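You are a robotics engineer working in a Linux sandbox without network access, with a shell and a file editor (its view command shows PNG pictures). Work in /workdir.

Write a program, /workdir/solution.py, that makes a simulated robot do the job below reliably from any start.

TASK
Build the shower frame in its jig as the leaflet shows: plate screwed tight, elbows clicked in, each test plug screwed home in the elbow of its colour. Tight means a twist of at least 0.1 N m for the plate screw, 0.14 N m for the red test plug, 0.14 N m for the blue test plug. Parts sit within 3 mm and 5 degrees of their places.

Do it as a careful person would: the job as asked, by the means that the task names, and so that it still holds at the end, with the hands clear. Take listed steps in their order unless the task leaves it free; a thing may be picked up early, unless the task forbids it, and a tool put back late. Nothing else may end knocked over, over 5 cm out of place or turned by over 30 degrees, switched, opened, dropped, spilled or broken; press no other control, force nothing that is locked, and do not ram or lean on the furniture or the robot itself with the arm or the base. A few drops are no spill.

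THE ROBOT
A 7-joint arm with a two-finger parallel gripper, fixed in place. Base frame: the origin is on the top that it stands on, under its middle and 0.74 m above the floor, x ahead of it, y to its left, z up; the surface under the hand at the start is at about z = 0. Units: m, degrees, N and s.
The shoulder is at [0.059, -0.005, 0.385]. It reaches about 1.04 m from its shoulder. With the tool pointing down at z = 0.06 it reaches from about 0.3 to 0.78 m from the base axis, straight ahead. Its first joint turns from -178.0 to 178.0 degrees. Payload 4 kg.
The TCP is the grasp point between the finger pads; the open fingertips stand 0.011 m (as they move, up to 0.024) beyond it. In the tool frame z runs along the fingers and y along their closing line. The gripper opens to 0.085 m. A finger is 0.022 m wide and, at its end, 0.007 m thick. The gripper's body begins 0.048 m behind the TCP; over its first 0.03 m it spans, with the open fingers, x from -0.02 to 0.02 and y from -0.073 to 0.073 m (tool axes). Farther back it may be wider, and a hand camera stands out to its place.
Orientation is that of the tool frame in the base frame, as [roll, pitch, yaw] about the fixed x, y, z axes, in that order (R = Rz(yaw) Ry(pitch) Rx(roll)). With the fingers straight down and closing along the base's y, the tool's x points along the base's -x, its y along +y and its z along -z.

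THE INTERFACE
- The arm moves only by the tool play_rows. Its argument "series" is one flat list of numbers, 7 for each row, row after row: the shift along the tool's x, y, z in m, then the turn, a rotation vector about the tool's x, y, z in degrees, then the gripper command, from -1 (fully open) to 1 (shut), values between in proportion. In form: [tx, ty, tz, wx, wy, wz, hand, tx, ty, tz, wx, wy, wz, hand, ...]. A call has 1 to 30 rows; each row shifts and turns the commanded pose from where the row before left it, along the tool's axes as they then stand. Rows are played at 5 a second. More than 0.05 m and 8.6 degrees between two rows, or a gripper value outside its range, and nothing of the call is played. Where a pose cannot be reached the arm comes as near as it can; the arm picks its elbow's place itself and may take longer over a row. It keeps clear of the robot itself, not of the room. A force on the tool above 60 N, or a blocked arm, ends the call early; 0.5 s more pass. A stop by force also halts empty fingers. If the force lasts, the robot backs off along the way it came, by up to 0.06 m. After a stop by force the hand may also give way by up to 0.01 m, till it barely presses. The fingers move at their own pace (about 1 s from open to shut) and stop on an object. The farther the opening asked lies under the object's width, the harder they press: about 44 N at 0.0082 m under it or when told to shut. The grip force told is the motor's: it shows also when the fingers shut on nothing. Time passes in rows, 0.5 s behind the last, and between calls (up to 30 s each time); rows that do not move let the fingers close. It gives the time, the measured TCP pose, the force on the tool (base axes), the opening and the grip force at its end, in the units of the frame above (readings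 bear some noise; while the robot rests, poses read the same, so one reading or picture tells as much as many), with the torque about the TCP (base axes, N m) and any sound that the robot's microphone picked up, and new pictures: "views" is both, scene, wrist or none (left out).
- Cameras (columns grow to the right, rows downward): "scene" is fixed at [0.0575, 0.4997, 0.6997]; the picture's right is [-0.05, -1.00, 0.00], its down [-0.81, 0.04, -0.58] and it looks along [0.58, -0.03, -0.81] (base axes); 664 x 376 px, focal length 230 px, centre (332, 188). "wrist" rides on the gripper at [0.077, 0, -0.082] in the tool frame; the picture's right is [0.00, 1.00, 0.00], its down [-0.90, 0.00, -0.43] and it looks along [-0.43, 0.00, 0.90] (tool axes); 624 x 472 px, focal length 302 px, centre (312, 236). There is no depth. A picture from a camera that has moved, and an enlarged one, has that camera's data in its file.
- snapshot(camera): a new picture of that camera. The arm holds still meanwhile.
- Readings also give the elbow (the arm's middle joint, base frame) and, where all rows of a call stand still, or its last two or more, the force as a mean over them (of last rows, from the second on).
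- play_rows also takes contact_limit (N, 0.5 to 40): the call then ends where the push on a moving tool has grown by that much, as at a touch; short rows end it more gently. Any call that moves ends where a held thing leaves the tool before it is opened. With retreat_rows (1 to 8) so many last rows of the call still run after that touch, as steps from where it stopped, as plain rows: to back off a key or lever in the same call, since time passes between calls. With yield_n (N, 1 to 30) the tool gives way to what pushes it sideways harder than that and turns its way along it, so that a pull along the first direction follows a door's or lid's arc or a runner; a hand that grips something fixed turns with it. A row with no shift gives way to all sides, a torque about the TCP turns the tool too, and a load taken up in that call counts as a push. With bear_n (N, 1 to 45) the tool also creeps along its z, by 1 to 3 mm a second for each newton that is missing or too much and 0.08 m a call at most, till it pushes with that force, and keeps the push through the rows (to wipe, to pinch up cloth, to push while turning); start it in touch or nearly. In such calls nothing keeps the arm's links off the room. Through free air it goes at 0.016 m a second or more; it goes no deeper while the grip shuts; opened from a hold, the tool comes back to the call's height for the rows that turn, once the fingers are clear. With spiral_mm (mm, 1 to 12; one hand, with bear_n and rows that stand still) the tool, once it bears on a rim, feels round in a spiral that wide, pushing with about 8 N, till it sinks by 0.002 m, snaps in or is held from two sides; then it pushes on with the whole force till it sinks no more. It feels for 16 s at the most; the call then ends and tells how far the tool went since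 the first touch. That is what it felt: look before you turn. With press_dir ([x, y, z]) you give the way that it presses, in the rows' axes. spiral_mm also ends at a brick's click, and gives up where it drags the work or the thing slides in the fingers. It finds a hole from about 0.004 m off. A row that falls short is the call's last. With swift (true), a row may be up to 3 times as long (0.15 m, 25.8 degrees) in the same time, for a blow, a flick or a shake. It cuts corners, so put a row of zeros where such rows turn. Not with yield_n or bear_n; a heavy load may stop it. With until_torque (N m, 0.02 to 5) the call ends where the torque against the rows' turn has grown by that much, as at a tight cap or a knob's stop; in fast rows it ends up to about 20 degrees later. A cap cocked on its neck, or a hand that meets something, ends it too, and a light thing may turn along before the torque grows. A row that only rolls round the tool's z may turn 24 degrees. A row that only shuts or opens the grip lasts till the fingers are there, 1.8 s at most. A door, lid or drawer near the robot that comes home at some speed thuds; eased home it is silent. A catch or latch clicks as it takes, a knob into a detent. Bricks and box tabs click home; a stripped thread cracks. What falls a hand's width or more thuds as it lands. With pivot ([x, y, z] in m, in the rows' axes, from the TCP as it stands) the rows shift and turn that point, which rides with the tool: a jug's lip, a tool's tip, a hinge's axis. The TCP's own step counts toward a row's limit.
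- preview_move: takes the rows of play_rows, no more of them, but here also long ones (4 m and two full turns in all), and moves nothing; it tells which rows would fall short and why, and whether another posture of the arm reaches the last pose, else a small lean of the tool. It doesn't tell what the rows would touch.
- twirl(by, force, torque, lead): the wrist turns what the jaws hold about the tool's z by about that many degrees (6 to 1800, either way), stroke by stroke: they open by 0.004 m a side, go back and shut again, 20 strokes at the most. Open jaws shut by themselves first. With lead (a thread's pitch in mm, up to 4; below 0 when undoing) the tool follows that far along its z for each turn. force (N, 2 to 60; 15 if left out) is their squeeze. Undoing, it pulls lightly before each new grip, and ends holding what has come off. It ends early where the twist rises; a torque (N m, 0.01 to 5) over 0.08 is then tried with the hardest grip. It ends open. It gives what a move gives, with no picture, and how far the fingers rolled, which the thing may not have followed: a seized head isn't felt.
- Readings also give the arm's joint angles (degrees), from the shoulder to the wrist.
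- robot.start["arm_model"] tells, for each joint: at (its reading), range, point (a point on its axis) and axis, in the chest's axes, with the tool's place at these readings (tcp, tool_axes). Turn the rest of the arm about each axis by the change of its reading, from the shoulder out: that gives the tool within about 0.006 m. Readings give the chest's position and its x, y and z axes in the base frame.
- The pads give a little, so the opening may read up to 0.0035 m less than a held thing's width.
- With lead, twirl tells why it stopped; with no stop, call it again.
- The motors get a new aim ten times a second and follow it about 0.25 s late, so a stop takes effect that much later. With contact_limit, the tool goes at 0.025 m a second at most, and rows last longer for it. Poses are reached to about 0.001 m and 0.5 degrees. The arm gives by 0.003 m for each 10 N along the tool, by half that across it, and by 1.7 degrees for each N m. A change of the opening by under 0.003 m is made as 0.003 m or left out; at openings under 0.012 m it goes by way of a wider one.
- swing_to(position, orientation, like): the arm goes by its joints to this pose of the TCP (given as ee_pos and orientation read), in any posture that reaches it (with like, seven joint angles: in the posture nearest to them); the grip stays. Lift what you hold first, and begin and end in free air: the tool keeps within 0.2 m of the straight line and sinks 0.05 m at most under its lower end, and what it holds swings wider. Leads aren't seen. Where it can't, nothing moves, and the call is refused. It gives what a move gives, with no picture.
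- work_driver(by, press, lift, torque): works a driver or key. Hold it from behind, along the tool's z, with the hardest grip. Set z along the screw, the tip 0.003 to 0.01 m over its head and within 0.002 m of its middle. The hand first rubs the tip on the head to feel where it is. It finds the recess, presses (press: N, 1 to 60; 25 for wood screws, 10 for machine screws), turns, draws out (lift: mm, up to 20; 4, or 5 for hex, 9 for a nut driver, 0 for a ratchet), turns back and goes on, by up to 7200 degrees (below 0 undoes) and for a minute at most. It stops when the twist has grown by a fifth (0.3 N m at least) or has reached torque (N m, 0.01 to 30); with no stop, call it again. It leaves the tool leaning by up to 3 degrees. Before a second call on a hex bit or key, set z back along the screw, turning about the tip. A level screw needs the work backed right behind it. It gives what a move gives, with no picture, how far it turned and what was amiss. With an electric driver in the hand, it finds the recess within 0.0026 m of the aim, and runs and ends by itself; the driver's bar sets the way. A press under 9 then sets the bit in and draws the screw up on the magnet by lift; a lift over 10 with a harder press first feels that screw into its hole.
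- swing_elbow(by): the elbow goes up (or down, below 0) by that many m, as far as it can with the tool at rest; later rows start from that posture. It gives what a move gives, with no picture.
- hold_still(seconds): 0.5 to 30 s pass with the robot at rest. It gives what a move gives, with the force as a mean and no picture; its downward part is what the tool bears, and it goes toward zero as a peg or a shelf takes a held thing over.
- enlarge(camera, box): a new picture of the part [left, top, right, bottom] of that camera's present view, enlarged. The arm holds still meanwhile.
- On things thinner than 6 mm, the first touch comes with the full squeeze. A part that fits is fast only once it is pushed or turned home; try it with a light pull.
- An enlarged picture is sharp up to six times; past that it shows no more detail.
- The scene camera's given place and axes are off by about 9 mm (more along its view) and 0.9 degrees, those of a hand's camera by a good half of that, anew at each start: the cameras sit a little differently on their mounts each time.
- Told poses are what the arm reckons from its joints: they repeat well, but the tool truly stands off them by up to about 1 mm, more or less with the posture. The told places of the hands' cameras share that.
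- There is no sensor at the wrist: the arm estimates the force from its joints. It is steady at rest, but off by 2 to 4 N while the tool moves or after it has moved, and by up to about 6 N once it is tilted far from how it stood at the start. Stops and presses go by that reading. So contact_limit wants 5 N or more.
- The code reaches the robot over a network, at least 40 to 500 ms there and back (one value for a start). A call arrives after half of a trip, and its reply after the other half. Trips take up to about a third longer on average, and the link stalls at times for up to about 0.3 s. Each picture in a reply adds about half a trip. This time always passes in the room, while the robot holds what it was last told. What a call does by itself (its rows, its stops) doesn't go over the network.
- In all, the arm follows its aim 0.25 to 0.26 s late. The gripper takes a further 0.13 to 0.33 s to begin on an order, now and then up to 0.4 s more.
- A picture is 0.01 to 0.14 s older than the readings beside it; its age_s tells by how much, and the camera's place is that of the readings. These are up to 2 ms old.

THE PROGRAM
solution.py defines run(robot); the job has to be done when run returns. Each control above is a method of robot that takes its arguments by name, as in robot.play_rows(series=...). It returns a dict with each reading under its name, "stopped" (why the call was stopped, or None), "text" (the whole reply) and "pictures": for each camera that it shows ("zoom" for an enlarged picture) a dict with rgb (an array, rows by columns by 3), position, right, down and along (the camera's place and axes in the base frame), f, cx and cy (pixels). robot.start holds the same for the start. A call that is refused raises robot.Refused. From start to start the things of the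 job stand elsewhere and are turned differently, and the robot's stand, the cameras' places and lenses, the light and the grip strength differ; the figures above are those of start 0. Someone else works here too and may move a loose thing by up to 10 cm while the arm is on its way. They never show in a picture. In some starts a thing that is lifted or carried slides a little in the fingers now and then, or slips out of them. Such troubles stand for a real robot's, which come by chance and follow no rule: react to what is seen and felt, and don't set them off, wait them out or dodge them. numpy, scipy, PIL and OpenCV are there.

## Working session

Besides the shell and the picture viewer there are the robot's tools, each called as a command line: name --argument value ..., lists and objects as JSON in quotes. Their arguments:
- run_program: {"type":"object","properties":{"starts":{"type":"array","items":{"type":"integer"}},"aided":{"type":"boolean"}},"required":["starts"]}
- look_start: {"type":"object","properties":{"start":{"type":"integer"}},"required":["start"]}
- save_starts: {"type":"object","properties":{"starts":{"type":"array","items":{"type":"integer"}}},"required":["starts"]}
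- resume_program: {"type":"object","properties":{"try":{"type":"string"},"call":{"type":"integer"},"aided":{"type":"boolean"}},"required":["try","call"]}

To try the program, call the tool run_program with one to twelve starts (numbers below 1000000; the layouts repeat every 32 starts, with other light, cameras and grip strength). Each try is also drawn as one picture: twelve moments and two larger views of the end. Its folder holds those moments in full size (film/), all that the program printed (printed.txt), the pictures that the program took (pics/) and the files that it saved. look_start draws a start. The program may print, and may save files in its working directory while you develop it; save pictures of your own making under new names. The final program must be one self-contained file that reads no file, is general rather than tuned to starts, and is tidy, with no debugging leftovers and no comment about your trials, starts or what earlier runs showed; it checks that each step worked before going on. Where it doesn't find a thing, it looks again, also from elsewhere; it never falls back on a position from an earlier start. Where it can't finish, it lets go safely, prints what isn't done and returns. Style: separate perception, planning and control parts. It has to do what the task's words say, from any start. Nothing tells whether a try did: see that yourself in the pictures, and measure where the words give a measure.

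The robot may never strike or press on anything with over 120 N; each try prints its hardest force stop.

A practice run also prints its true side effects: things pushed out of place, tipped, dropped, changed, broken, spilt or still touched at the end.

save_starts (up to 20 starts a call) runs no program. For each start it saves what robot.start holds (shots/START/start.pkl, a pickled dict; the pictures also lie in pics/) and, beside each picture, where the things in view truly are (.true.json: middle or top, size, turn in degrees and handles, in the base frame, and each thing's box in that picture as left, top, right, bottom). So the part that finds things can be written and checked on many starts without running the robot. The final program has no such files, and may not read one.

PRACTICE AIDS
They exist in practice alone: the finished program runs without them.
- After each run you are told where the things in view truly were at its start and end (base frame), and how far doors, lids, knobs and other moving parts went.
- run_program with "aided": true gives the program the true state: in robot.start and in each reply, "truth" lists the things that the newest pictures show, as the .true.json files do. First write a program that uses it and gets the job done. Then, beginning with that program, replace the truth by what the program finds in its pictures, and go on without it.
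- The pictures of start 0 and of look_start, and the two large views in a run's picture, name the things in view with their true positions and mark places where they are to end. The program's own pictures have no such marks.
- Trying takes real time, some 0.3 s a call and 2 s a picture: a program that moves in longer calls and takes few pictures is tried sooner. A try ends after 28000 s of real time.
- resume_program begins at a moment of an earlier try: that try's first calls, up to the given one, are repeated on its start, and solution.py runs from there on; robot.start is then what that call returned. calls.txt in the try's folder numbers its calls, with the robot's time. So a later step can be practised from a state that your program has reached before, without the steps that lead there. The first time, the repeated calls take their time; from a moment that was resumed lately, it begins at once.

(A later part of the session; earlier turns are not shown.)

View /tmp/a.png

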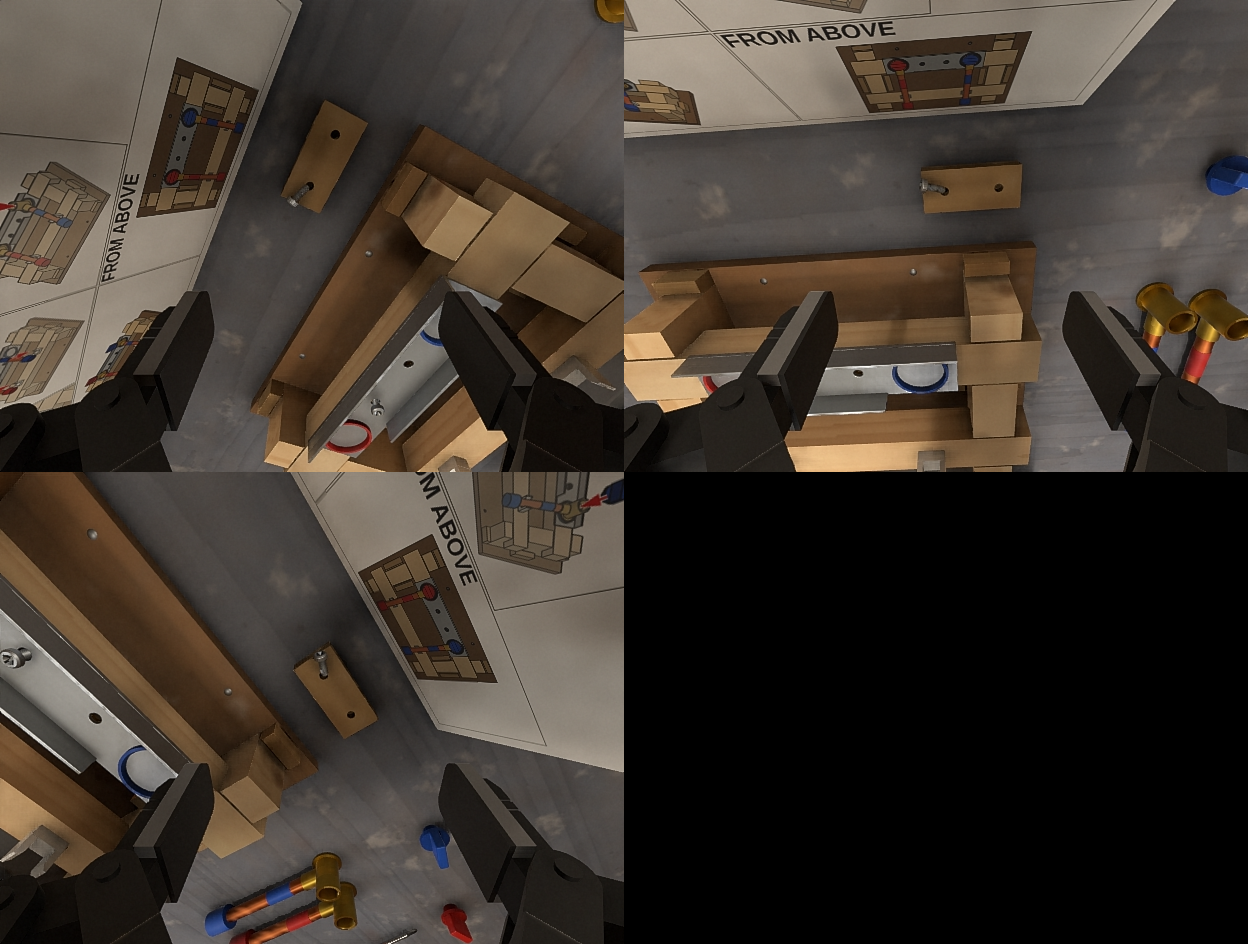

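```bash
cd /workdir; cat src/30_perception.py src/32_finding.py
```

```text
# =============================================================================
# Perception: pictures of the hand's camera, and shapes fitted to their edges
# =============================================================================

class Camera:
    """The hand's camera and its place in the tool frame, which is told only roughly."""

    def __init__(self):
        self.mount = shift(0.077, 0, -0.082) @ turn(EZ, 90) @ turn(EX, -25.5)

    def calibrate(self, views):
        """Corrects the mount from the finger pads and from overlapping views. Returns the bench's height."""
        middle = np.median([view.rgb for view in views], axis=0).astype(np.uint8)
        fingers = View(dict(views[0].picture, rgb=middle), np.eye(4), views[0].opening, self)
        pads = pad_edges(fingers.opening)

        def shift_to_pads(starts, slack):
            fits = [fit(pads, shift(*(start * self.mount[:3, 2])), [fingers], (*slack, 0, 0, 0),
                        frame=self.mount, free=True) for start in starts]
            best = max(fits, key=lambda found: found.support)
            if best.support < 0.5:
                raise Trouble("the finger pads don't show clearly enough to calibrate the camera")
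            self.mount = inv(best.pose) @ self.mount

        def meet(rotation):
            a, b = (tools[pairs[:, i].astype(int)] @ twist([0, 0, 0, *rotation]) @ self.mount for i in (0, 1))
            ray_a = unit(np.einsum("nij,nj->ni", a[:, :3, :3], pairs[:, 2:5]))
            ray_b = unit(np.einsum("nij,nj->ni", b[:, :3, :3], pairs[:, 5:8]))
            across, base = np.cross(ray_a, ray_b), b[:, :3, 3] - a[:, :3, 3]
            sine = np.linalg.norm(across, axis=1).clip(1e-6)
            reach = np.sum(np.cross(base, ray_b) * across, axis=1) / sine ** 2
            return np.sum(base * across, axis=1) / sine, a[:, 2, 3] + reach * ray_a[:, 2], sine

        shift_to_pads(np.arange(-30, 31, 6) * MM, (0.018, 0.018, 0.005))
        tools, pairs = np.array([view.tool for view in views]), match_features(views)
        miss, height, sine = meet(np.zeros(3))
        pairs = pairs[(np.abs(miss) < 0.03) & (sine > 0.2) & (np.abs(height - 0.1) < 0.2)]
        if len(pairs) < 30:
            raise Trouble("too few features to calibrate the camera")
        for _ in range(2):
            found = least_squares(lambda x: meet(x)[0], np.zeros(3), loss="cauchy", f_scale=0.7 * MM, x_scale=0.01)
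            self.mount = twist([0, 0, 0, *found.x]) @ self.mount
            shift_to_pads([0], (MM, MM, MM))
        miss, height, _ = meet(np.zeros(3))
        return float(np.median(np.r_[0, height[(np.abs(miss) < 1.5 * MM) & (np.abs(height) < 4 * MM)]]))


class View:
    """A picture with the state of the hand when it was taken."""

    def __init__(self, picture, tool, opening, camera, load=None):
        self.picture, self.tool, self.opening, self.camera = picture, tool, opening, camera
        self.load = load
        self.rgb = np.asarray(picture["rgb"], np.uint8)
        self.focal, self.centre = picture["f"], np.array([picture["cx"], picture["cy"]]) - 0.5
        self.size = np.array(self.rgb.shape[1::-1])
        self.tones = (4000 * cv2.GaussianBlur(np.sqrt(self.rgb.astype(np.float32) + 10), (0, 0), 0.7)).astype(np.uint16)
        self.hand = hand_shape(round(opening, 4))

    @property
    def pose(self):
        return self.tool @ self.camera.mount

    def project(self, points):
        """Pixels and depths of points in the base frame."""
        local = apply(inv(self.pose), points)
        depth = local[:, 2].clip(min=1e-3)
        return local[:, :2] / depth[:, None] * self.focal + self.centre, depth

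    def rays(self, pixels):
        """Directions through pixels, in the camera's axes."""
        return np.c_[(np.asarray(pixels) - self.centre) / self.focal, np.ones(len(pixels))]

    def tone(self, pixels):
        """The colours at a grid of pixels, on a scale on which the grain is about even."""
        return cv2.remap(self.tones, pixels.astype(np.float32), None, cv2.INTER_LINEAR,
                         borderMode=cv2.BORDER_REPLICATE) / np.float32(4000)

    def carried(self, apart_from):
        """The thing in the fingers as a (shape, pose) pair in a list, unless it has the given shape."""
        if self.load is None or self.load.thing.shape is apart_from:
            return []
        return [(self.load.thing.shape, self.tool @ self.load.hold)]

    def shows(self, points, others=()):
        """Which points lie in the picture and behind neither the hand nor one of the (shape, pose) pairs."""
        pixels, depth = self.project(points)
        seen = (depth > 0.02) & np.all((pixels > 3) & (pixels < self.size - 4), axis=1)
        eye = self.pose[:3, 3]
        for shape, pose, grow in [(self.hand, self.tool, 1 * MM)] + [(*other, -0.25 * MM) for other in others]:
            seen[seen] = ~shape.hides(apply(inv(pose), eye), apply(inv(pose), points[seen]), grow)
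        return seen

    def open_pixels(self, others=()):
        """A mask of the pixels that the hand and the (shape, pose) pairs leave free."""
        mask = np.full(self.rgb.shape[:2], 255, np.uint8)
        for shape, pose, rim in [(self.hand, self.tool, 12)] + [(*other, 4) for other in others]:
            for corners in shape.corners:
                pixels, depth = self.project(apply(pose, corners))
                if shape is self.hand or depth.min() > 0.02:
                    hull = cv2.convexHull(pixels.clip(-5000, 5000).round().astype(np.int32))
                    cv2.polylines(cv2.fillConvexPoly(mask, hull, 0), [hull], True, 0, rim)
        return mask

    def box_round(self, points):
        """The part of the picture to enlarge so as to see these points in detail."""
        pixels = self.project(points)[0]
        low, high = pixels.min(0), pixels.max(0)
        size = self.size * np.clip(((high - low + 16) / self.size).max(), 1 / 6, 1)
        corner = np.clip((low + high - size) / 2, 0, self.size - size)
        return [int(v) for v in (*corner, *(corner + size))]

    def edges_across(self, pixels, normals, reach):
        """Offsets (in pixels) and strengths (0 to 1) of the edges that cross each normal."""
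        steps = np.arange(-reach - 2, reach + 3, dtype=np.float32)
        profile = 0
        for aside in (-1.5, 0, 1.5):
            at = (pixels + aside * normals[:, ::-1] * (-1, 1))[:, None] + steps[:, None] * normals[:, None]
            profile = profile + self.tone(at) / 3
        slope = np.linalg.norm(profile[:, 2:] - profile[:, :-2], axis=2)
        before, here, after = slope[:, :-2], slope[:, 1:-1], slope[:, 2:]
        peak = (here > before) & (here >= after)
        offsets = steps[2:-2] + peak * 0.5 * (before - after) / np.where(peak, before - 2 * here + after, -1)
        strengths = peak * here ** 2 / (here ** 2 + 0.6 ** 2)
        best = np.argsort(-strengths, axis=1)[:, :12]
        pad = ((0, 0), (0, 12 - best.shape[1]))
        return np.pad(np.take_along_axis(offsets, best, 1), pad), np.pad(np.take_along_axis(strengths, best, 1), pad)


def looks_the_same(before, after, point, radius):
    """Whether the level patch round a point shows the same pattern in two views."""
    steps = np.linspace(-2.2 * radius, 2.2 * radius, 81)
    grid = point + np.stack([*np.meshgrid(steps, steps), np.zeros((81, 81))], axis=-1).reshape(-1, 3)
    patches = [view.tone(view.project(grid)[0].reshape(81, 81, 2)).mean(2) for view in (before, after)]
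    a, b = [cv2.GaussianBlur(patch, (0, 0), 0.8) - cv2.GaussianBlur(patch, (0, 0), 3) for patch in patches]
    return cv2.matchTemplate(a, b[22:59, 22:59], cv2.TM_CCOEFF_NORMED).max() > 0.55


def match_features(views):
    """Rows of two view numbers and the two rays along which they see the same spot."""
    sift, found, pairs = cv2.SIFT_create(1800, contrastThreshold=0.01, enable_precise_upscale=True), [], []
    for view in views:
        spots, codes = sift.detectAndCompute(cv2.cvtColor(view.rgb, cv2.COLOR_RGB2GRAY), view.open_pixels())
        found.append((view.rays([spot.pt for spot in spots]), codes))
    for i, j in itertools.combinations(range(len(views)), 2):
        for best, second in cv2.BFMatcher().knnMatch(found[i][1], found[j][1], k=2):
            if best.distance < 0.72 * second.distance:
                pairs.append((i, j, *found[i][0][best.queryIdx], *found[j][0][best.trainIdx]))
    return np.array(pairs).reshape(-1, 8)


class Fit(collections.namedtuple("Fit", "pose support count")):
    @property
    def merit(self):
        """The support, made less if only a few edge points were in sight."""
        return self.support * min(1, self.count / 170)


def gather_edges(shape, pose, views, frame, reach, others, free):
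    """For each edge point in sight: its motion per change of the frame, nearby edges, and a pixel's size."""
    rows = []
    for view in views:
        eye = apply(inv(pose), view.pose[:3, 3])
        points, tangents = shape.outline_from(eye)
        seen = ~shape.hides(eye, points)
        points, tangents = apply(pose, points[seen]), tangents[seen] @ pose[:3, :3].T
        seen = np.ones(len(points), bool) if free else view.shows(points, [*others, *view.carried(shape)])
        sight = unit(points - view.pose[:3, 3])
        seen &= np.linalg.norm(np.cross(sight, tangents), axis=1) > 0.3
        if seen.sum() < 3:
            continue
        points, normals = points[seen], unit(np.cross(sight[seen], tangents[seen]))
        pixels, depth = view.project(points)
        along = unit(view.project(points + 0.1 * MM * tangents[seen])[0] - pixels)
        across = along[:, ::-1] * (-1, 1)
        pixel = 0.1 * MM / np.sum((view.project(points + 0.1 * MM * normals)[0] - pixels) * across, axis=1)
        across, pixel = across * np.sign(pixel)[:, None], np.abs(pixel)
        offsets, strengths = view.edges_across(pixels, across, int(np.clip(reach / np.median(pixel), 4, 90)))
        motion = np.c_[normals @ frame[:3, :3], np.cross(points - frame[:3, 3], normals) @ frame[:3, :3]]
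        rows.append((motion, offsets * pixel[:, None], strengths, pixel))
    return [np.concatenate(part) for part in zip(*rows)]


def grid_steps(spans, blur):
    return np.where(spans > blur, np.ceil(spans / blur), 0).astype(int)


def search_grid(motion, offsets, strengths, slack, levers, blur):
    """The change within the slack that lays the most edge points on edges."""
    counts = grid_steps(slack * levers, blur)
    pick = np.unique(np.linspace(0, len(motion) - 1, 500 if np.prod(2 * counts + 1) < 10000 else 250).astype(int))
    axes = [np.linspace(-s, s, 2 * n + 1) if n else [0] for s, n in zip(slack, counts)]
    grid = np.stack(np.meshgrid(*axes, indexing="ij"), axis=-1).reshape(-1, 6).astype(np.float32)
    rates = motion[pick].T.astype(np.float32) / np.float32(blur / 2)
    half = int((np.abs(grid).max(0) @ np.abs(rates)).max()) + 1
    apart = (offsets[pick, None, :] - (np.arange(-half, half + 1) * blur / 2)[None, :, None]) / blur
    table = (strengths[pick, None, :] * np.exp(-0.5 * apart ** 2)).max(2).astype(np.float32)
    middles = np.arange(len(pick), dtype=np.float32) * table.shape[1] + np.float32(half + 0.5)
    scores = np.concatenate([table.take((grid[i:i + 500] @ rates + middles).astype(np.int32)).mean(1)
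                             for i in range(0, len(grid), 500)])
    return grid[np.argmax(scores - 0.004 * np.sum((grid / slack.clip(1e-9)) ** 2, axis=1))].astype(float)


def fit(shape, pose, views, slack, others=(), frame=None, free=False, effort=9000):
    """Moves a shape till its edges lie on those in the views.

    slack tells how far it may be off: three shifts and three turns (degrees) in the frame, which is the
    shape's own unless given. The support is the share of the edge points in sight that found an edge.
    """
    frame = pose if frame is None else frame
    slack = np.r_[slack[:3], np.radians(slack[3:])]
    arms = apply(inv(frame) @ pose, np.vstack([shape.points, *[rod[0] for rod in shape.rods]]))
    levers = np.r_[1, 1, 1, [np.delete(np.abs(arms), i, 1).max() for i in range(3)]]
    loose, total, window = slack > 0, np.zeros(6), slack.copy()
    for _ in range(6):
        place = frame @ twist(total)
        span = np.linalg.norm(window * levers)
        edges = gather_edges(shape, place @ inv(frame) @ pose, views, place, span + 1 * MM, others, free)
        if not edges:
            return Fit(pose, 0.0, 0)
        motion, offsets, strengths, pixel = edges
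        fine = np.hypot(0.7 * pixel, 0.15 * MM)
        blur = max(np.median(fine), (window * levers).max() / 12)
        while np.prod(2 * grid_steps(window * levers, blur) + 1) > effort:
            blur *= 1.1
        change = search_grid(motion, offsets, strengths, window, levers, blur)
        for width in np.geomspace(blur, blur / 3, 6):
            width = np.maximum(fine, width)
            pull = strengths * np.exp(-0.5 * ((offsets - (motion @ change)[:, None]) / width[:, None]) ** 2)
            nearest = np.take_along_axis(offsets, pull.argmax(1)[:, None], 1)[:, 0]
            weights, prior = pull.max(1) / width ** 2 / 4, 1 / slack[loose] ** 2
            normal = motion[:, loose].T @ (motion[:, loose] * weights[:, None]) + np.diag(prior)
            change[loose] = np.linalg.solve(normal, motion[:, loose].T @ (weights * nearest) - prior * total[loose])
        total += change
        if blur <= np.median(fine) and np.abs(change * levers).max() < np.median(fine):
            break
        window = np.minimum(window, (2.5 * blur if blur > np.median(fine) else 0) / levers)
    return Fit(frame @ twist(total) @ inv(frame) @ pose, float(pull.max(1).mean()), len(pixel))


# -----------------------------------------------------------------------------
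# Finding things: colour patterns on charts of the bench, confirmed by their edges
# -----------------------------------------------------------------------------

def ramp(values, zero, one):
    return np.clip((values - zero) / (one - zero), 0, 1)


def colour_classes(rgb, bench):
    """How much (0 to 255) each pixel belongs to each colour of the kit, judged against the bench's own colour."""
    logs = np.log(rgb.astype(np.float32) + 8) - np.log(bench.astype(np.float32) + 8)
    light, red, blue = logs[..., 1], logs[..., 0] - logs[..., 1], logs[..., 2] - logs[..., 1]
    glare = 0.5 * ramp(rgb[..., 0].astype(np.float32), 200, 245)
    classes = {
        "wood": ramp(red - blue + glare, 0.22, 0.45) * ramp(red, 0.7, 0.5) * ramp(blue, -1.1, -0.85)
        * ramp(light, -1.2, -0.8),
        "brass": ramp(blue, -0.6, -0.95) * ramp(red, 0.8, 0.55),
        "red": ramp(red + 0.5 * blue.clip(max=0), 0.1, 0.7),
        "blue": ramp(blue - red, 0.1, 0.7),
        "orange": ramp(red, 0.3, 0.5) * ramp(red, 1.0, 0.8) * ramp(blue, -0.2, -0.4),
        "dark": ramp(light, -0.25, -0.55) * ramp(np.abs(red - blue), 0.6, 0.4),
        "paper": ramp(light, 0.1, 0.35) * ramp(red - blue, 0.5, 0.35),
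    }
    return {colour: (255 * share).astype(np.uint8) for colour, share in classes.items()}


class Chart:
    """What a set of views shows, seen from straight above at any height over the bench."""

    CELL = 3 * MM

    def __init__(self, views, level, low, high):
        self.views, self.level, self.low = views, level, np.array(low)
        axes = [np.arange(a, b, self.CELL) for a, b in zip(low, high)]
        self.cells = np.stack(np.meshgrid(*axes, indexing="ij"), axis=-1)
        self.masks = [view.open_pixels() for view in views]
        self.classes, self.layers = [], {}

    def balance(self, bench=None):
        """Sorts the pixels by colour. Returns the bench's colour: the commonest, unless it is given."""
        if bench is None:
            rgb = np.vstack([self.drawn(view, view.rgb, 0)[self.drawn(view, mask, 0) > 127][::23]
                             for view, mask in zip(self.views, self.masks)]).astype(float)
            warmth = np.log((rgb[:, 0] + 8) / (rgb[:, 2] + 8))
            bench = np.median(rgb[warmth < np.percentile(warmth, 45)], axis=0)
        self.classes = [colour_classes(view.rgb, bench) for view in self.views]
        return bench

    def drawn(self, view, picture, height):
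        """A picture of a view as it falls on the chart's cells at a height."""
        cells = np.array([(0, self.CELL, self.low[0]), (self.CELL, 0, self.low[1]), (0, 0, self.level + height), (0, 0, 1)])
        lens = np.array([(view.focal, 0, view.centre[0]), (0, view.focal, view.centre[1]), (0, 0, 1)])
        return cv2.warpPerspective(picture, lens @ inv(view.pose)[:3] @ cells, self.cells.shape[1::-1],
                                   flags=cv2.INTER_LINEAR | cv2.WARP_INVERSE_MAP)

    def layer(self, colour, height):
        """How much each cell shows a colour at a height. Wood has to show from the bench up to there."""
        if (colour, height) not in self.layers:
            self.layers[colour, height] = 1
            for z in (0, height, height) if colour == "wood" else (height,):
                total, count = np.zeros((2, *self.cells.shape[:2]), np.float32)
                for view, classes, mask in zip(self.views, self.classes, self.masks):
                    total += self.drawn(view, classes[colour] & mask, z)
                    count += self.drawn(view, mask, z)
                self.layers[colour, height] *= total / np.maximum(count, 255)
        return self.layers[colour, height]

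    def match(self, pattern, yaws, allowed, count):
        """The best (score, pose) pairs of a pattern, among the places that allowed(points) lets through."""
        mask = allowed(self.cells.reshape(-1, 2)).reshape(self.cells.shape[:2])
        layers = [self.layer(colour, height) * mask for colour, height, _, _ in pattern]
        spots = np.argwhere(layers[0] > 0.25)
        spots = spots[::len(spots) // 9000 + 1]
        anchor, found = pattern[0][3][0], []
        for yaw in yaws if len(spots) else ():
            rotation, scores = turn(EZ, yaw)[:2, :2], 0
            for layer, (_, _, weight, points) in zip(layers, pattern):
                index = spots[:, None] + ((points - anchor) @ rotation.T / self.CELL).round().astype(int)
                scores += weight * layer.take(index[..., 0] * layer.shape[1] + index[..., 1], mode="clip").mean(1)
            origins = self.low + spots * self.CELL - rotation @ anchor
            for _ in range(count):
                best = scores.argmax()
                found.append((scores[best], *origins[best], yaw))
                scores[np.linalg.norm(origins - origins[best], axis=1) < 0.03] = -9
        chosen = []
        for score, x, y, yaw in sorted(found, reverse=True):
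            if score > 0 and all(np.hypot(x - pose[0, 3], y - pose[1, 3]) > 0.03 for _, pose in chosen):
                chosen.append((float(score), flat(x, y, self.level, yaw)))
        return chosen[:count]

    def specks(self, others, allowed, count):
        """Places where something small stands out from the bench in all views that see them."""
        total, weight = 0, 0
        for view in self.views:
            free = view.open_pixels(others) > 0
            light = np.log(view.rgb.astype(np.float32).mean(2) + 8)
            smooth = cv2.GaussianBlur(light * free, (0, 0), 7) / cv2.GaussianBlur(free + 1e-6, (0, 0), 7)
            filled = np.where(free, light, smooth)
            ground = cv2.medianBlur((filled * 45).clip(0, 255).astype(np.uint8), 19) / 45
            detail = cv2.GaussianBlur(filled, (0, 0), 0.7) - cv2.GaussianBlur(filled, (0, 0), 2)
            contrast = np.abs(detail).clip(max=0.12) + 0.5 * (ground - cv2.GaussianBlur(filled, (0, 0), 1)).clip(0, 0.3)
            seen = self.drawn(view, free.astype(np.float32), 4 * MM)
            total = total + self.drawn(view, contrast.astype(np.float32), 4 * MM) * seen
            weight = weight + seen
        mean = total / (weight + 0.5)
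        energy = ndimage.gaussian_filter(mean, 1.3)
        strokes = [cv2.line(np.zeros((15, 15), np.uint8), (7 - x, 7 - y), (7 + x, 7 + y), 1)
                   for x, y in [(7, k) for k in range(-7, 7, 2)] + [(k, 7) for k in range(-5, 9, 2)]]
        energy -= np.max([cv2.morphologyEx(energy, cv2.MORPH_OPEN, stroke) for stroke in strokes], axis=0)
        peaks = energy == ndimage.maximum_filter(energy, 7)
        peaks[peaks] = allowed(self.cells[peaks])
        return [np.r_[spot, self.level] for spot in self.cells[peaks][np.argsort(-energy[peaks])[:count]]]
```

```bash
cd /workdir; cat src/40_planning.py
```

```text
# =============================================================================
# Planning: what the arm can reach, what the hand would hit, and ways between poses
# =============================================================================

FULL_OPENING = 0.085


def paced(poses, step):
    """Rows along a chain of poses that start and end gently, at most step metres each."""
    costs = [1e-9]
    for a, b in zip(poses, poses[1:]):
        distance, angle = gap(a, b)
        rolled = angle_between(a[:3, 2], b[:3, 2]) < 0.05 and distance < 0.01 * MM
        costs.append(max(distance / step, angle / (16 if rolled else min(8, 300 * step)), 1e-9))
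    marks = np.cumsum(costs)
    count = int(np.ceil(marks[-1] + 2))
    speed = np.minimum(1, np.minimum(np.arange(count) + 1, count - np.arange(count)) / 3)
    rows = []
    for mark in np.cumsum(speed) / speed.sum() * marks[-1]:
        i = int(np.clip(np.searchsorted(marks, mark), 1, len(poses) - 1))
        rows.append(blend(poses[i - 1], poses[i], np.clip(1 - (marks[i] - mark) / costs[i], 0, 1)))
    return rows


class Reach:
    """The arm as two links between the shoulder and the wrist, and the hand beyond that."""

    def __init__(self, start):
        model = start["arm_model"]
        points = np.array(model["point"]) + start["chest position"]
        self.shoulder = np.r_[points[0, :2], points[1, 2]]
        self.upper = np.linalg.norm(points[3] - points[1])
        self.fore = np.linalg.norm(points[5] - points[3])
        self.hand = np.linalg.norm(np.array(model["tcp"]) - model["point"][5])

    def azimuth(self, point):
        return heading(point - self.shoulder)

    def polar(self, radius, azimuth, height, roll=0.0, lean=(0.0, 0.0)):
        """A pose as the first joint sees it. The hand points down, but for a lean round the radius and across it."""
        return (flat(*self.shoulder[:2], height, azimuth) @ twist([radius, 0, 0, *np.radians(lean), 0])
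                @ tool_down((0, 0, 0), roll))

    def at_radius(self, pose, radius):
        outward = (pose[:3, 3] - self.shoulder) * (1, 1, 0)
        return shift(*(radius * unit(outward) - outward)) @ pose

    def pose_of(self, joints):
        """About the pose of the tool at some joint angles."""
        pose = shift(*self.shoulder) @ turn(EZ, joints[0])
        for length, bend, spin in zip((self.upper, self.fore, self.hand), joints[1::2], joints[2::2]):
            pose = pose @ turn(EY, bend) @ shift(z=length) @ turn(EZ, -spin)
        return pose @ turn(EZ, 180)

    def posture(self, pose, like=None):
        """About the joint angles for a pose with the elbow up, and the places of elbow and wrist; None out of reach.

        The wrist has two ways to stand: it takes the one nearer to like, or else the one farther from its ends.
        """
        wrist = pose[:3, 3] - self.hand * pose[:3, 2]
        offset = wrist - self.shoulder
        span = np.linalg.norm(offset)
        cosine = (span ** 2 - self.upper ** 2 - self.fore ** 2) / (2 * self.upper * self.fore)
        if not np.cos(np.radians(142)) < cosine < np.cos(np.radians(16)):
            return None
        fold = np.arccos(cosine)
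        lean = np.arccos(offset[2] / span) - np.arctan2(self.fore * np.sin(fold), self.upper + self.fore * cosine)
        upper = turn(EZ, heading(offset)) @ turn(EY, np.degrees(lean))
        hand = inv(upper @ turn(EY, np.degrees(fold))) @ pose @ turn(EZ, 180)
        side, bend = heading(hand[:3, 2]), np.degrees(np.arccos(np.clip(hand[2, 2], -1, 1)))
        roll = heading((turn(EY, -bend) @ turn(EZ, -side) @ hand)[:3, 0])
        ways = wrap(np.array([(-side, bend, -roll), (180 - side, -bend, 180 - roll)]))
        way = ways[np.abs(ways - (0 if like is None else like[4:])).max(1).argmin()]
        joints = np.r_[heading(offset), np.degrees(lean), 0, np.degrees(fold), way]
        return joints, self.shoulder + self.upper * upper[:3, 2], wrist

    def carry_on(self, joints, poses):
        """The joint angles to which some come as the tool goes along a chain of poses."""
        for pose in sampled(poses)[1:]:
            joints = self.posture(pose, joints)[0]
        return joints

    def sweep(self, a, b):
        """The poses that the tool passes as the joints go evenly from one set of angles to another."""
        return [self.pose_of(joints) for joints in np.linspace(a, b, 2 + int(np.abs(b - a) @ (4, 4, 2, 3, 2, 2, 1) / 12))]

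    def detours(self, a, b):
        """Chains of joint angles from one set to another: by way of other radii, or with the arm drawn up."""
        for radius in (0.42, 0.34, 0.5):
            stops = [self.posture(self.at_radius(self.pose_of(end), radius), end) for end in (a, b)]
            if all(stops):
                yield [a, stops[0][0], stops[1][0], b]
        for lean in (12, 0, -12):
            yield [a, *(np.r_[self.azimuth(self.pose_of(end)[:3, 3]), lean, 0, 134, end[4], np.clip(end[5], -25, 25), end[6]]
                        for end in (a, b)), b]

    def hops(self, a, b):
        """Joint angles at which to pause between two sets, so that the tool neither sags nor swings wide."""
        points = np.array([pose[:3, 3] for pose in self.sweep(a, b)])
        if (np.linalg.norm(points - np.linspace(points[0], points[-1], len(points)), axis=1).max() < 0.12
                and points[:, 2].min() > points[[0, -1], 2].min() - 0.03):
            return [b]
        return self.hops(a, (a + b) / 2) + self.hops((a + b) / 2, b)

    def strain(self, pose, leeway=0):
        """How awkward a pose is: about 0 if easy, 1 if near a limit, infinite if past one by over leeway degrees."""
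        posture = self.posture(pose)
        if posture is None:
            return np.inf
        azimuth, _, _, fold, side, bend, roll = posture[0]
        winding = max(abs(wrap(side + roll)), abs(side), abs(roll))
        if max(winding - 160, abs(bend) - 108, -150 - azimuth, azimuth - 115) > leeway:
            return np.inf
        return float(ramp(winding, 90, 160) ** 2 * 3 + ramp(fold, 135, 142) + ramp(fold, 40, 16)
                     + ramp(abs(bend), 85, 108) + ramp(abs(np.sin(np.radians(side)) * bend), 25, 80)
                     + 2 * ramp(abs(azimuth + 10), 85, 125))


def distance_between(shape, pose, other, other_pose, horizon):
    """About the gap between two shapes, or the horizon if it is wider than that."""
    nearest = horizon
    for a, b, relative in ((shape, other, inv(other_pose) @ pose), (other, shape, inv(pose) @ other_pose)):
        points = apply(relative, a.probes)
        low, high = b.bounds
        if np.any(points.min(0) > high + horizon) or np.any(points.max(0) < low - horizon):
            return horizon
        points = points[np.all((points > low - horizon) & (points < high + horizon), axis=1)]
        if len(points):
            nearest = min(nearest, b.distance(points).min())
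    return nearest


class Planner:
    """Chooses grasps, places to look from and ways, among the things of the scene."""

    HORIZON, SWING_ROOM, NO_CLIMB = 0.025, 0.02, 0.005

    def __init__(self, reach, scene):
        self.reach, self.scene = reach, scene
        self.failed, self.rolled = [], collections.Counter()

    def clearance(self, tool, opening, load=None, ignore=(), bench=True):
        """The least gap from the hand, its load and the forearm to all that isn't ignored."""
        scene, posture = self.scene, self.reach.posture(tool)
        if posture is None:
            return -np.inf
        moving = [(hand_shape(round(opening, 3), True), tool)]
        if load:
            moving.append((load.thing.shape, tool @ load.hold))
        standing = scene.bodies(*ignore, load and load.thing)
        if scene.jig.pose is not None:
            standing.append((scene.room, scene.jig.pose))
        gaps = [distance_between(*a, *b, self.HORIZON) for a in moving for b in standing]
        forearm = np.linspace(posture[1], posture[2], 6)
        gaps += [(shape.distance(apply(inv(pose), forearm)) - np.linspace(swing, 0.06, 6)).min() for shape, pose in standing
                 for other, swing in ((scene.room, 0.12), (scene.leaflet.shape, 0.06)) if shape is other]
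        if bench:
            gaps += [apply(pose, shape.probes)[:, 2].min() - scene.level for shape, pose in moving]
        return min(gaps)

    def is_free(self, poses, margin, *state, **options):
        return (all(np.isfinite(self.reach.strain(pose, 6)) for pose in poses[1:])
                and all(self.clearance(pose, *state, **options) >= margin for pose in poses))

    def cruising_height(self, tool, opening, load):
        """The height of the TCP at which the hand and its load pass over anything loose on the bench."""
        lowest = apply(tool, hand_shape(round(opening, 3), True).probes)[:, 2].min()
        if load:
            lowest = min(lowest, apply(tool @ load.hold, load.thing.shape.probes)[:, 2].min())
        return self.scene.level + 0.085 + tool[2, 3] - lowest

    def climb(self, pose, height, *state):
        """A chain of poses from a pose up to a height and into the clear, if need be out from under something."""
        top = shift(z=max(0, height - pose[2, 3])) @ pose
        margin = min(self.clearance(pose, *state) - 1 * MM, 3 * MM)
        outward = unit(pose[:3, 3] * (1, 1, 0))
        for aside in (0, 0.02, 0.04, 0.07, -0.03, -0.06, -0.1):
            for first in ((0.005, 0.025, height) if aside else (0,)):
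                low = shift(z=min(first, top[2, 3] - pose[2, 3])) @ pose
                chain = [pose, low, shift(*(aside * outward)) @ low, shift(*(aside * outward)) @ top]
                if self.clearance(chain[-1], *state) > 8 * MM and self.is_free(sampled(chain), margin, *state):
                    return chain
        return None

    def route(self, start, joints, goal, *state):
        """A free way for the hand: a chain of poses up, joint angles to swing through, and a chain of poses on.

        Swings are less exact than rows, so a narrow way is given as poses throughout.
        """
        reach = self.reach
        floor = max(self.cruising_height(pose, *state) for pose in (start, goal))
        margin = min(0.015, *(self.clearance(pose, *state) - 1 * MM for pose in (start, goal)))
        if np.all(np.less(gap(start, goal), (0.06, 20))) and self.goes_straight(joints, start, goal, margin, *state):
            return [start], [], [start, goal]
        narrow, needed = None, 4 * MM
        for rise, direct in sorted(itertools.product((0, 0.02, 0.04, 0.07, 0.1, 0.15, 0.22), (True, False)),
                                   key=lambda option: option[0] - 0.11 * option[1]):
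            up, down = self.climb(start, floor + rise, *state), self.climb(goal, floor + rise, *state)
            if up is None or down is None or reach.posture(goal) is None:
                continue
            ends = (reach.carry_on(joints, up) if gap(up[0], up[-1])[0] > self.NO_CLIMB else joints,
                    reach.carry_on(reach.posture(goal)[0], down))
            for stops in [ends] if direct else reach.detours(*ends):
                arcs = [reach.sweep(a, b) for a, b in zip(stops, stops[1:])]
                drift = np.linspace((up[-1] - arcs[0][0])[:3, 3], 0, len(arcs[0]))
                arc = [shift(*off) @ pose for off, pose in zip(drift, arcs[0])] + sum(arcs[1:], [])
                room = self.room_along(arc, needed, *state)
                if room >= self.SWING_ROOM:
                    return up, [hop for a, b in zip(stops, stops[1:]) for hop in reach.hops(a, b)], down[::-1]
                if room >= needed:
                    narrow, needed = (up, [], up[-1:] + arc[1:-1] + down[::-1]), min(room + 4 * MM, self.SWING_ROOM)
            if narrow is None and not direct and self.goes_straight(ends[0], up[-1], down[-1], needed, *state):
                narrow = up, [], up[-1:] + down[::-1]
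        if narrow is None:
            raise NoWay("found no free way for the hand")
        return narrow

    def goes_straight(self, joints, start, goal, margin, *state):
        """Whether the straight way between two poses is free and doesn't wind the wrist up."""
        return (self.is_free(sampled([start, goal]), margin, *state)
                and np.abs(self.reach.carry_on(joints, [start, goal])[4:]).max() < 160)

    def room_along(self, poses, needed, *state):
        """The least clearance along a way at cruising height; 0 if it sinks under that or lacks what is needed."""
        if any(pose[2, 3] < self.cruising_height(pose, *state) - 0.015 for pose in poses):
            return 0
        gaps = list(itertools.takewhile(lambda room: room >= needed, (self.clearance(pose, *state) for pose in poses)))
        return min(gaps) if len(gaps) == len(poses) else 0

    def viewpoints(self, point, distance, near, mount):
        """Poses from which the camera sees a point from above, those nearest to a given pose first."""
        options = []
        azimuth = self.reach.azimuth(point)
        leans = ((0, 0), (0, -20), (0, 20), (0, -40), (24, 0), (-24, 0))
        for roll, lean in itertools.product(range(-120, 121, 30), leans):
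            tool = self.reach.polar(0.4, azimuth, 0, roll, lean)
            tool[:3, 3] = point - tool[:3, :3] @ (mount[:3, 3] + distance * turn(EY, -17)[:3, 2])
            cost = self.effort(tool) + np.hypot(*lean) / 25 + gap(near, tool)[1] / 120
            options.append((cost, len(options), tool))
        return (tool for cost, _, tool in sorted(options)
                if np.isfinite(cost) and self.clearance(tool, FULL_OPENING) > 0.015)

    def effort(self, tool):
        """How awkward it is to work at a pose and to rise from it; more so where the like has failed before."""
        if tool[2, 2] > -0.28:
            return np.inf
        failures = sum(gap(tool, other)[0] < 8 * MM and np.abs(np.diag(inv(other) @ tool)[:3]).min() > 0.985
                       for other in self.failed)
        return max(self.reach.strain(tool), min(3, 0.5 * self.reach.strain(shift(z=0.08) @ tool))) + 2 * failures

    def choose(self, thing, grasps, seats, limit=np.inf):
        """The easiest grasp with which a thing can be taken and put on one of its seats: (grasp, seat, opening)."""
        options = []
        for grasp in grasps:
            cost = grasp.cost + self.effort(grasp.on(thing))
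            if cost < limit:
                options += [(cost + self.effort(seat @ grasp.tool), len(options) + i, grasp, seat)
                            for i, seat in enumerate(seats)]
        best, rooms = None, {}
        for cost, _, grasp, seat in sorted(options):
            if cost >= limit:
                break
            for spare in grasp.spares:
                opening = min(grasp.width + 2 * spare, FULL_OPENING)
                if (id(grasp), spare) not in rooms:
                    rooms[id(grasp), spare] = self.room_for(thing, grasp.on(thing), grasp.width, opening)
                room = rooms[id(grasp), spare]
                if room > 0.7 * MM:
                    room = min(room, self.room_for(thing, seat @ grasp.tool, grasp.width, min(opening, grasp.width + 8 * MM)))
                total = cost + 3 * ramp(min(room, spare), 5 * MM, 0) ** 2
                if room > 0.7 * MM and total < limit:
                    best, limit = (grasp, seat, opening), total
        return best

    def release(self, thing, grasp):
        """How to let a thing go so that it ends as upright as may be: a cost, its pose over z = 0, and which way ends up."""
        shape, back, sides = thing.shape, -grasp.tool[:3, 2], grasp.tool[:3, :2].T
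        leans = np.radians(np.arange(0, 73, 6))[:, None, None]
        across = unit(np.vstack([sides, -sides, EZ - back * back[2] + 1e-4 * sides[1]]))
        ups = (np.cos(leans) * back + np.sin(leans) * across).reshape(-1, 3)
        ups = np.vstack([ups, EZ]) if angle_between(back, EZ) < 72 else ups
        ups = thing.pose[2:3, :3] if thing in self.scene.screws else ups
        doubt = 0.15 + 0.25 * np.abs(ups @ sides[1])[:, None]
        ends = shape.toppled(unit(ups + doubt * unit(back - ups * (ups @ back)[:, None] + 1e-6)))
        hand = apply(grasp.tool, hand_shape(round(min(grasp.width + 10 * MM, FULL_OPENING), 3), True).probes)
        feet = (shape.probes @ ups.T).min(0)
        falls = np.maximum(0, feet - (hand @ ups.T).min(0))
        left, tips, leaning = (np.degrees(np.arccos(cosine.clip(-1, 1))) for cosine in (ends[:, 2], (ends * ups).sum(1), ups @ back))
        costs = ((left > 15) * (2 + left / 12) + tips / 25 + falls / 0.01 + ((ups @ shape.filling.mean(0) - feet) / 0.036) ** 2
                 + (leaning / 50) ** 2 + 3 * (ups @ sides[1]) ** 2)
        best = costs.argmin()
        return costs[best], shift(z=falls[best] - feet[best]) @ stood_on(ups[best]), ends[best]

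    def rightings(self, thing, up):
        """The best few grasps with which to go on righting a thing that lies on the bench with a direction upward."""
        foot, options = (thing.shape.probes @ up).min(), []
        for grasp in tumbled_grasps(thing.name):
            lean = angle_between(up, -grasp.tool[:3, 2])
            if lean < 52 and (apply(grasp.tool, hand_shape(round(grasp.width, 3), True).probes) @ up).min() > foot:
                options.append((self.release(thing, grasp)[0] + grasp.cost + (lean / 50) ** 2, len(options), grasp))
        return [grasp for cost, _, grasp in sorted(options)[:8] if cost < min(options)[0] + 2]

    def places_to_release(self, thing, grasp):
        """Poses over free bench at which to let a thing go, so that it ends on its foot or can be righted from there."""
        _, released, up = self.release(thing, grasp)
        needs = [[grasp]]
        if angle_between(up, EZ) > 15 and thing not in self.scene.screws:
            rested = stood_on(released[:3, :3] @ up) @ released
            rested[:2, 3] += (apply(released, thing.shape.filling) - apply(rested, thing.shape.filling)).mean(0)[:2]
            rested[2, 3] -= apply(rested, thing.shape.probes)[:, 2].min()
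            needs.append([then._replace(tool=inv(released) @ rested @ then.tool) for then in self.rightings(thing, up)])
        return self.clear_spots(thing, released, [grasps for grasps in needs if grasps], thing.middle)

    def way_to_clear(self, thing):
        """Grasps with which a badly lying part can be taken to free bench and the places for it there, or None."""
        def kind(grasp):
            return thing.name, grasp.width, *thing.pose[2, :3].round()

        options = []
        for grasp in tumbled_grasps(thing.name):
            tool = grasp.on(thing)
            if tool[2, 2] < -0.55 and np.isfinite(self.effort(tool)):
                cost = self.release(thing, grasp)[0] + grasp.cost + self.effort(tool) + 2 * (1 + tool[2, 2])
                options.append((cost + 2 * self.rolled[kind(grasp)], len(options), grasp))
        for room, (_, _, grasp) in itertools.product((2.5 * MM, 1.2 * MM, 0.7 * MM), sorted(options)):
            tool = grasp.on(thing)
            for spare in grasp.spares:
                opening = min(grasp.width + 2 * spare, FULL_OPENING)
                if self.straddles(thing, tool, grasp.width, opening) and self.room_for(thing, tool, grasp.width, opening) > room:
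                    grasp = grasp._replace(spares=[spare])
                    spots = self.places_to_release(thing, grasp)
                    if spots:
                        self.rolled[kind(grasp)] += 1
                        return [grasp], spots
                    break
        return None

    def way_to_turn(self, screw, need, near):
        """Grasps with which a screw can be laid near a point so that another grasp takes it, and the places, or None."""
        way = lying_screw_grasps(), self.clear_spots(screw, lying_screw(0, 0, 0, 0), [[need]], near)
        return way if self.choose(screw, *way) else None

    def straddles(self, thing, tool, width, opening):
        """Whether the hand gets round a thing, over the bench, and closes on it with nothing but the pads."""
        hands = [(hand_shape(round(wide, 3), True), shift(*rise * way_out(tool)) @ tool)
                 for rise, wide in ((0, width + 4 * MM), (0, opening), (0.012, opening), (0.03, opening))]
        return all(apply(pose, hand.probes)[:, 2].min() > self.scene.level - MM
                   and distance_between(hand, pose, thing.shape, thing.pose, 5 * MM) > MM for hand, pose in hands)

    def way_to_drag(self, thing):
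        """Where to press on a hemmed-in part with the shut fingers, and a slide that gains room round it."""
        def gaps(slide):
            pose = shift(*slide + 3 * MM * EZ) @ thing.pose
            return np.array([distance_between(thing.shape, pose, *body, 0.04) for body in self.scene.bodies(thing)])

        def crowding(slide):
            return ((1 - gaps(slide).clip(0) / 0.04) ** 2).sum() + 2 * np.linalg.norm(slide)

        inside = apply(thing.pose, thing.shape.filling)
        over = inside[np.linalg.norm((inside - inside.mean(0))[:, :2], axis=1).argmin()] + 0.2 * EZ
        top = over - EZ * thing.shape.entry(apply(inv(thing.pose), over), -thing.pose[2:3, :3])[0]
        tools = [shift(*top) @ touch.tool @ shift(y=aside * MM) for aside in (0, 4, -4)
                 for touch in pinches([(0, 0, 0, yaw, 0) for yaw in range(0, 180, 30)], 0, LEANS[:5])]
        tools = [tool for tool in sorted(tools, key=lambda tool: round(self.effort(tool) + 10 * tool[2, 2], 1))
                 if distance_between(hand_shape(0, True), shift(z=6 * MM) @ tool, thing.shape, thing.pose, 5 * MM) > 2 * MM]
        slides = [apply(turn(EZ, angle), length * EX) for length in (0.02, 0.04, 0.07, 0.11) for angle in range(0, 360, 15)]
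        least, limit = np.minimum(gaps(0 * EX), 3 * MM) - MM, crowding(0 * EX)
        for cost, slide in sorted((crowding(slide), tuple(slide)) for slide in slides):
            way = sampled([np.eye(4), shift(*slide)])
            if (cost < limit and self.scene.on_bench(apply(way[-1], inside)[:, :2], 0.02).all()
                    and all(np.all(gaps(step[:3, 3]) > least) for step in way)):
                for tool in tools:
                    if self.is_free([step @ tool for step in way[:1] + way], 2 * MM, 0, ignore=[thing], bench=False):
                        return tool, way[-1]
        raise NoWay(f"found no way to take the {thing.name}")

    def clear_spots(self, thing, resting, needs, near):
        """Places on free bench for a thing in its resting pose, close to it and a point.

        Each of the needs is a list of grasps, of which one has to be possible there.
        """
        def has_room(pose, grasp, room):
            tool, opening = pose @ grasp.tool, min(grasp.width + 0.02, FULL_OPENING)
            return self.effort(tool) < 0.08 / room and self.room_for(thing, tool, grasp.width, opening) > 0.6 * room

        scene, options = self.scene, []
        resting = shift(*-apply(resting, thing.shape.filling.mean(0))[:2]) @ resting
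        spots = np.array([thing.middle] + [apply(turn(EZ, azimuth), (radius, 0, 0)) + self.reach.shoulder
                                           for radius in np.arange(0.28, 0.66, 0.06)
                                           for azimuth in np.arange(-100, 100, 3.2 / radius)])[:, :2]
        for spot, yaw in itertools.product(spots[scene.vacant(spots, thing, margin=0.05)], range(0, 360, 30)):
            pose = flat(*spot, scene.level, self.reach.azimuth(np.r_[spot, 0]) + yaw) @ resting
            if scene.vacant(apply(pose, thing.shape.filling)[:, :2], thing, margin=0.04).all():
                way = np.linalg.norm(pose[:3, 3] - thing.middle) + np.linalg.norm(pose[:3, 3] - near)
                effort = sum(min(self.effort(pose @ grasp.tool) for grasp in grasps[:3]) for grasps in needs)
                options.append((2 * way + effort, len(options), pose))
        for room in (0.035, 0.02, 0.008):
            free = (pose for cost, _, pose in sorted(options) if cost < 0.16 / room
                    and all(distance_between(thing.shape, pose, *body, room) >= room for body in scene.bodies(thing))
                    and all(any(has_room(pose, grasp, room) for grasp in grasps) for grasps in needs))
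            free = list(itertools.islice(free, 6))
            if free:
                break
        return free

    def room_for(self, thing, tool, width, opening):
        """The least gap round the fingers as they come down to a pose and close."""
        if apply(tool, hand_shape(round(width, 3), True).probes)[:, 2].min() < self.scene.level - 2.5 * MM:
            return -np.inf
        return min(self.clearance(shift(*rise * way_out(tool)) @ tool, wide, ignore=[thing], bench=False)
                   for rise, wide in ((0, opening), (0, width), (0.015, opening), (0.04, opening), (0.08, opening)))


def sampled(chain):
    """Poses close enough together along a chain to check it for collisions."""
    poses = chain[:1]
    for a, b in zip(chain, chain[1:]):
        count = int(np.ceil(max(gap(a, b)[0] / 0.015, gap(a, b)[1] / 5) - 1e-6))
        poses += [blend(a, b, (i + 1) / count) for i in range(count)]
    return poses
```

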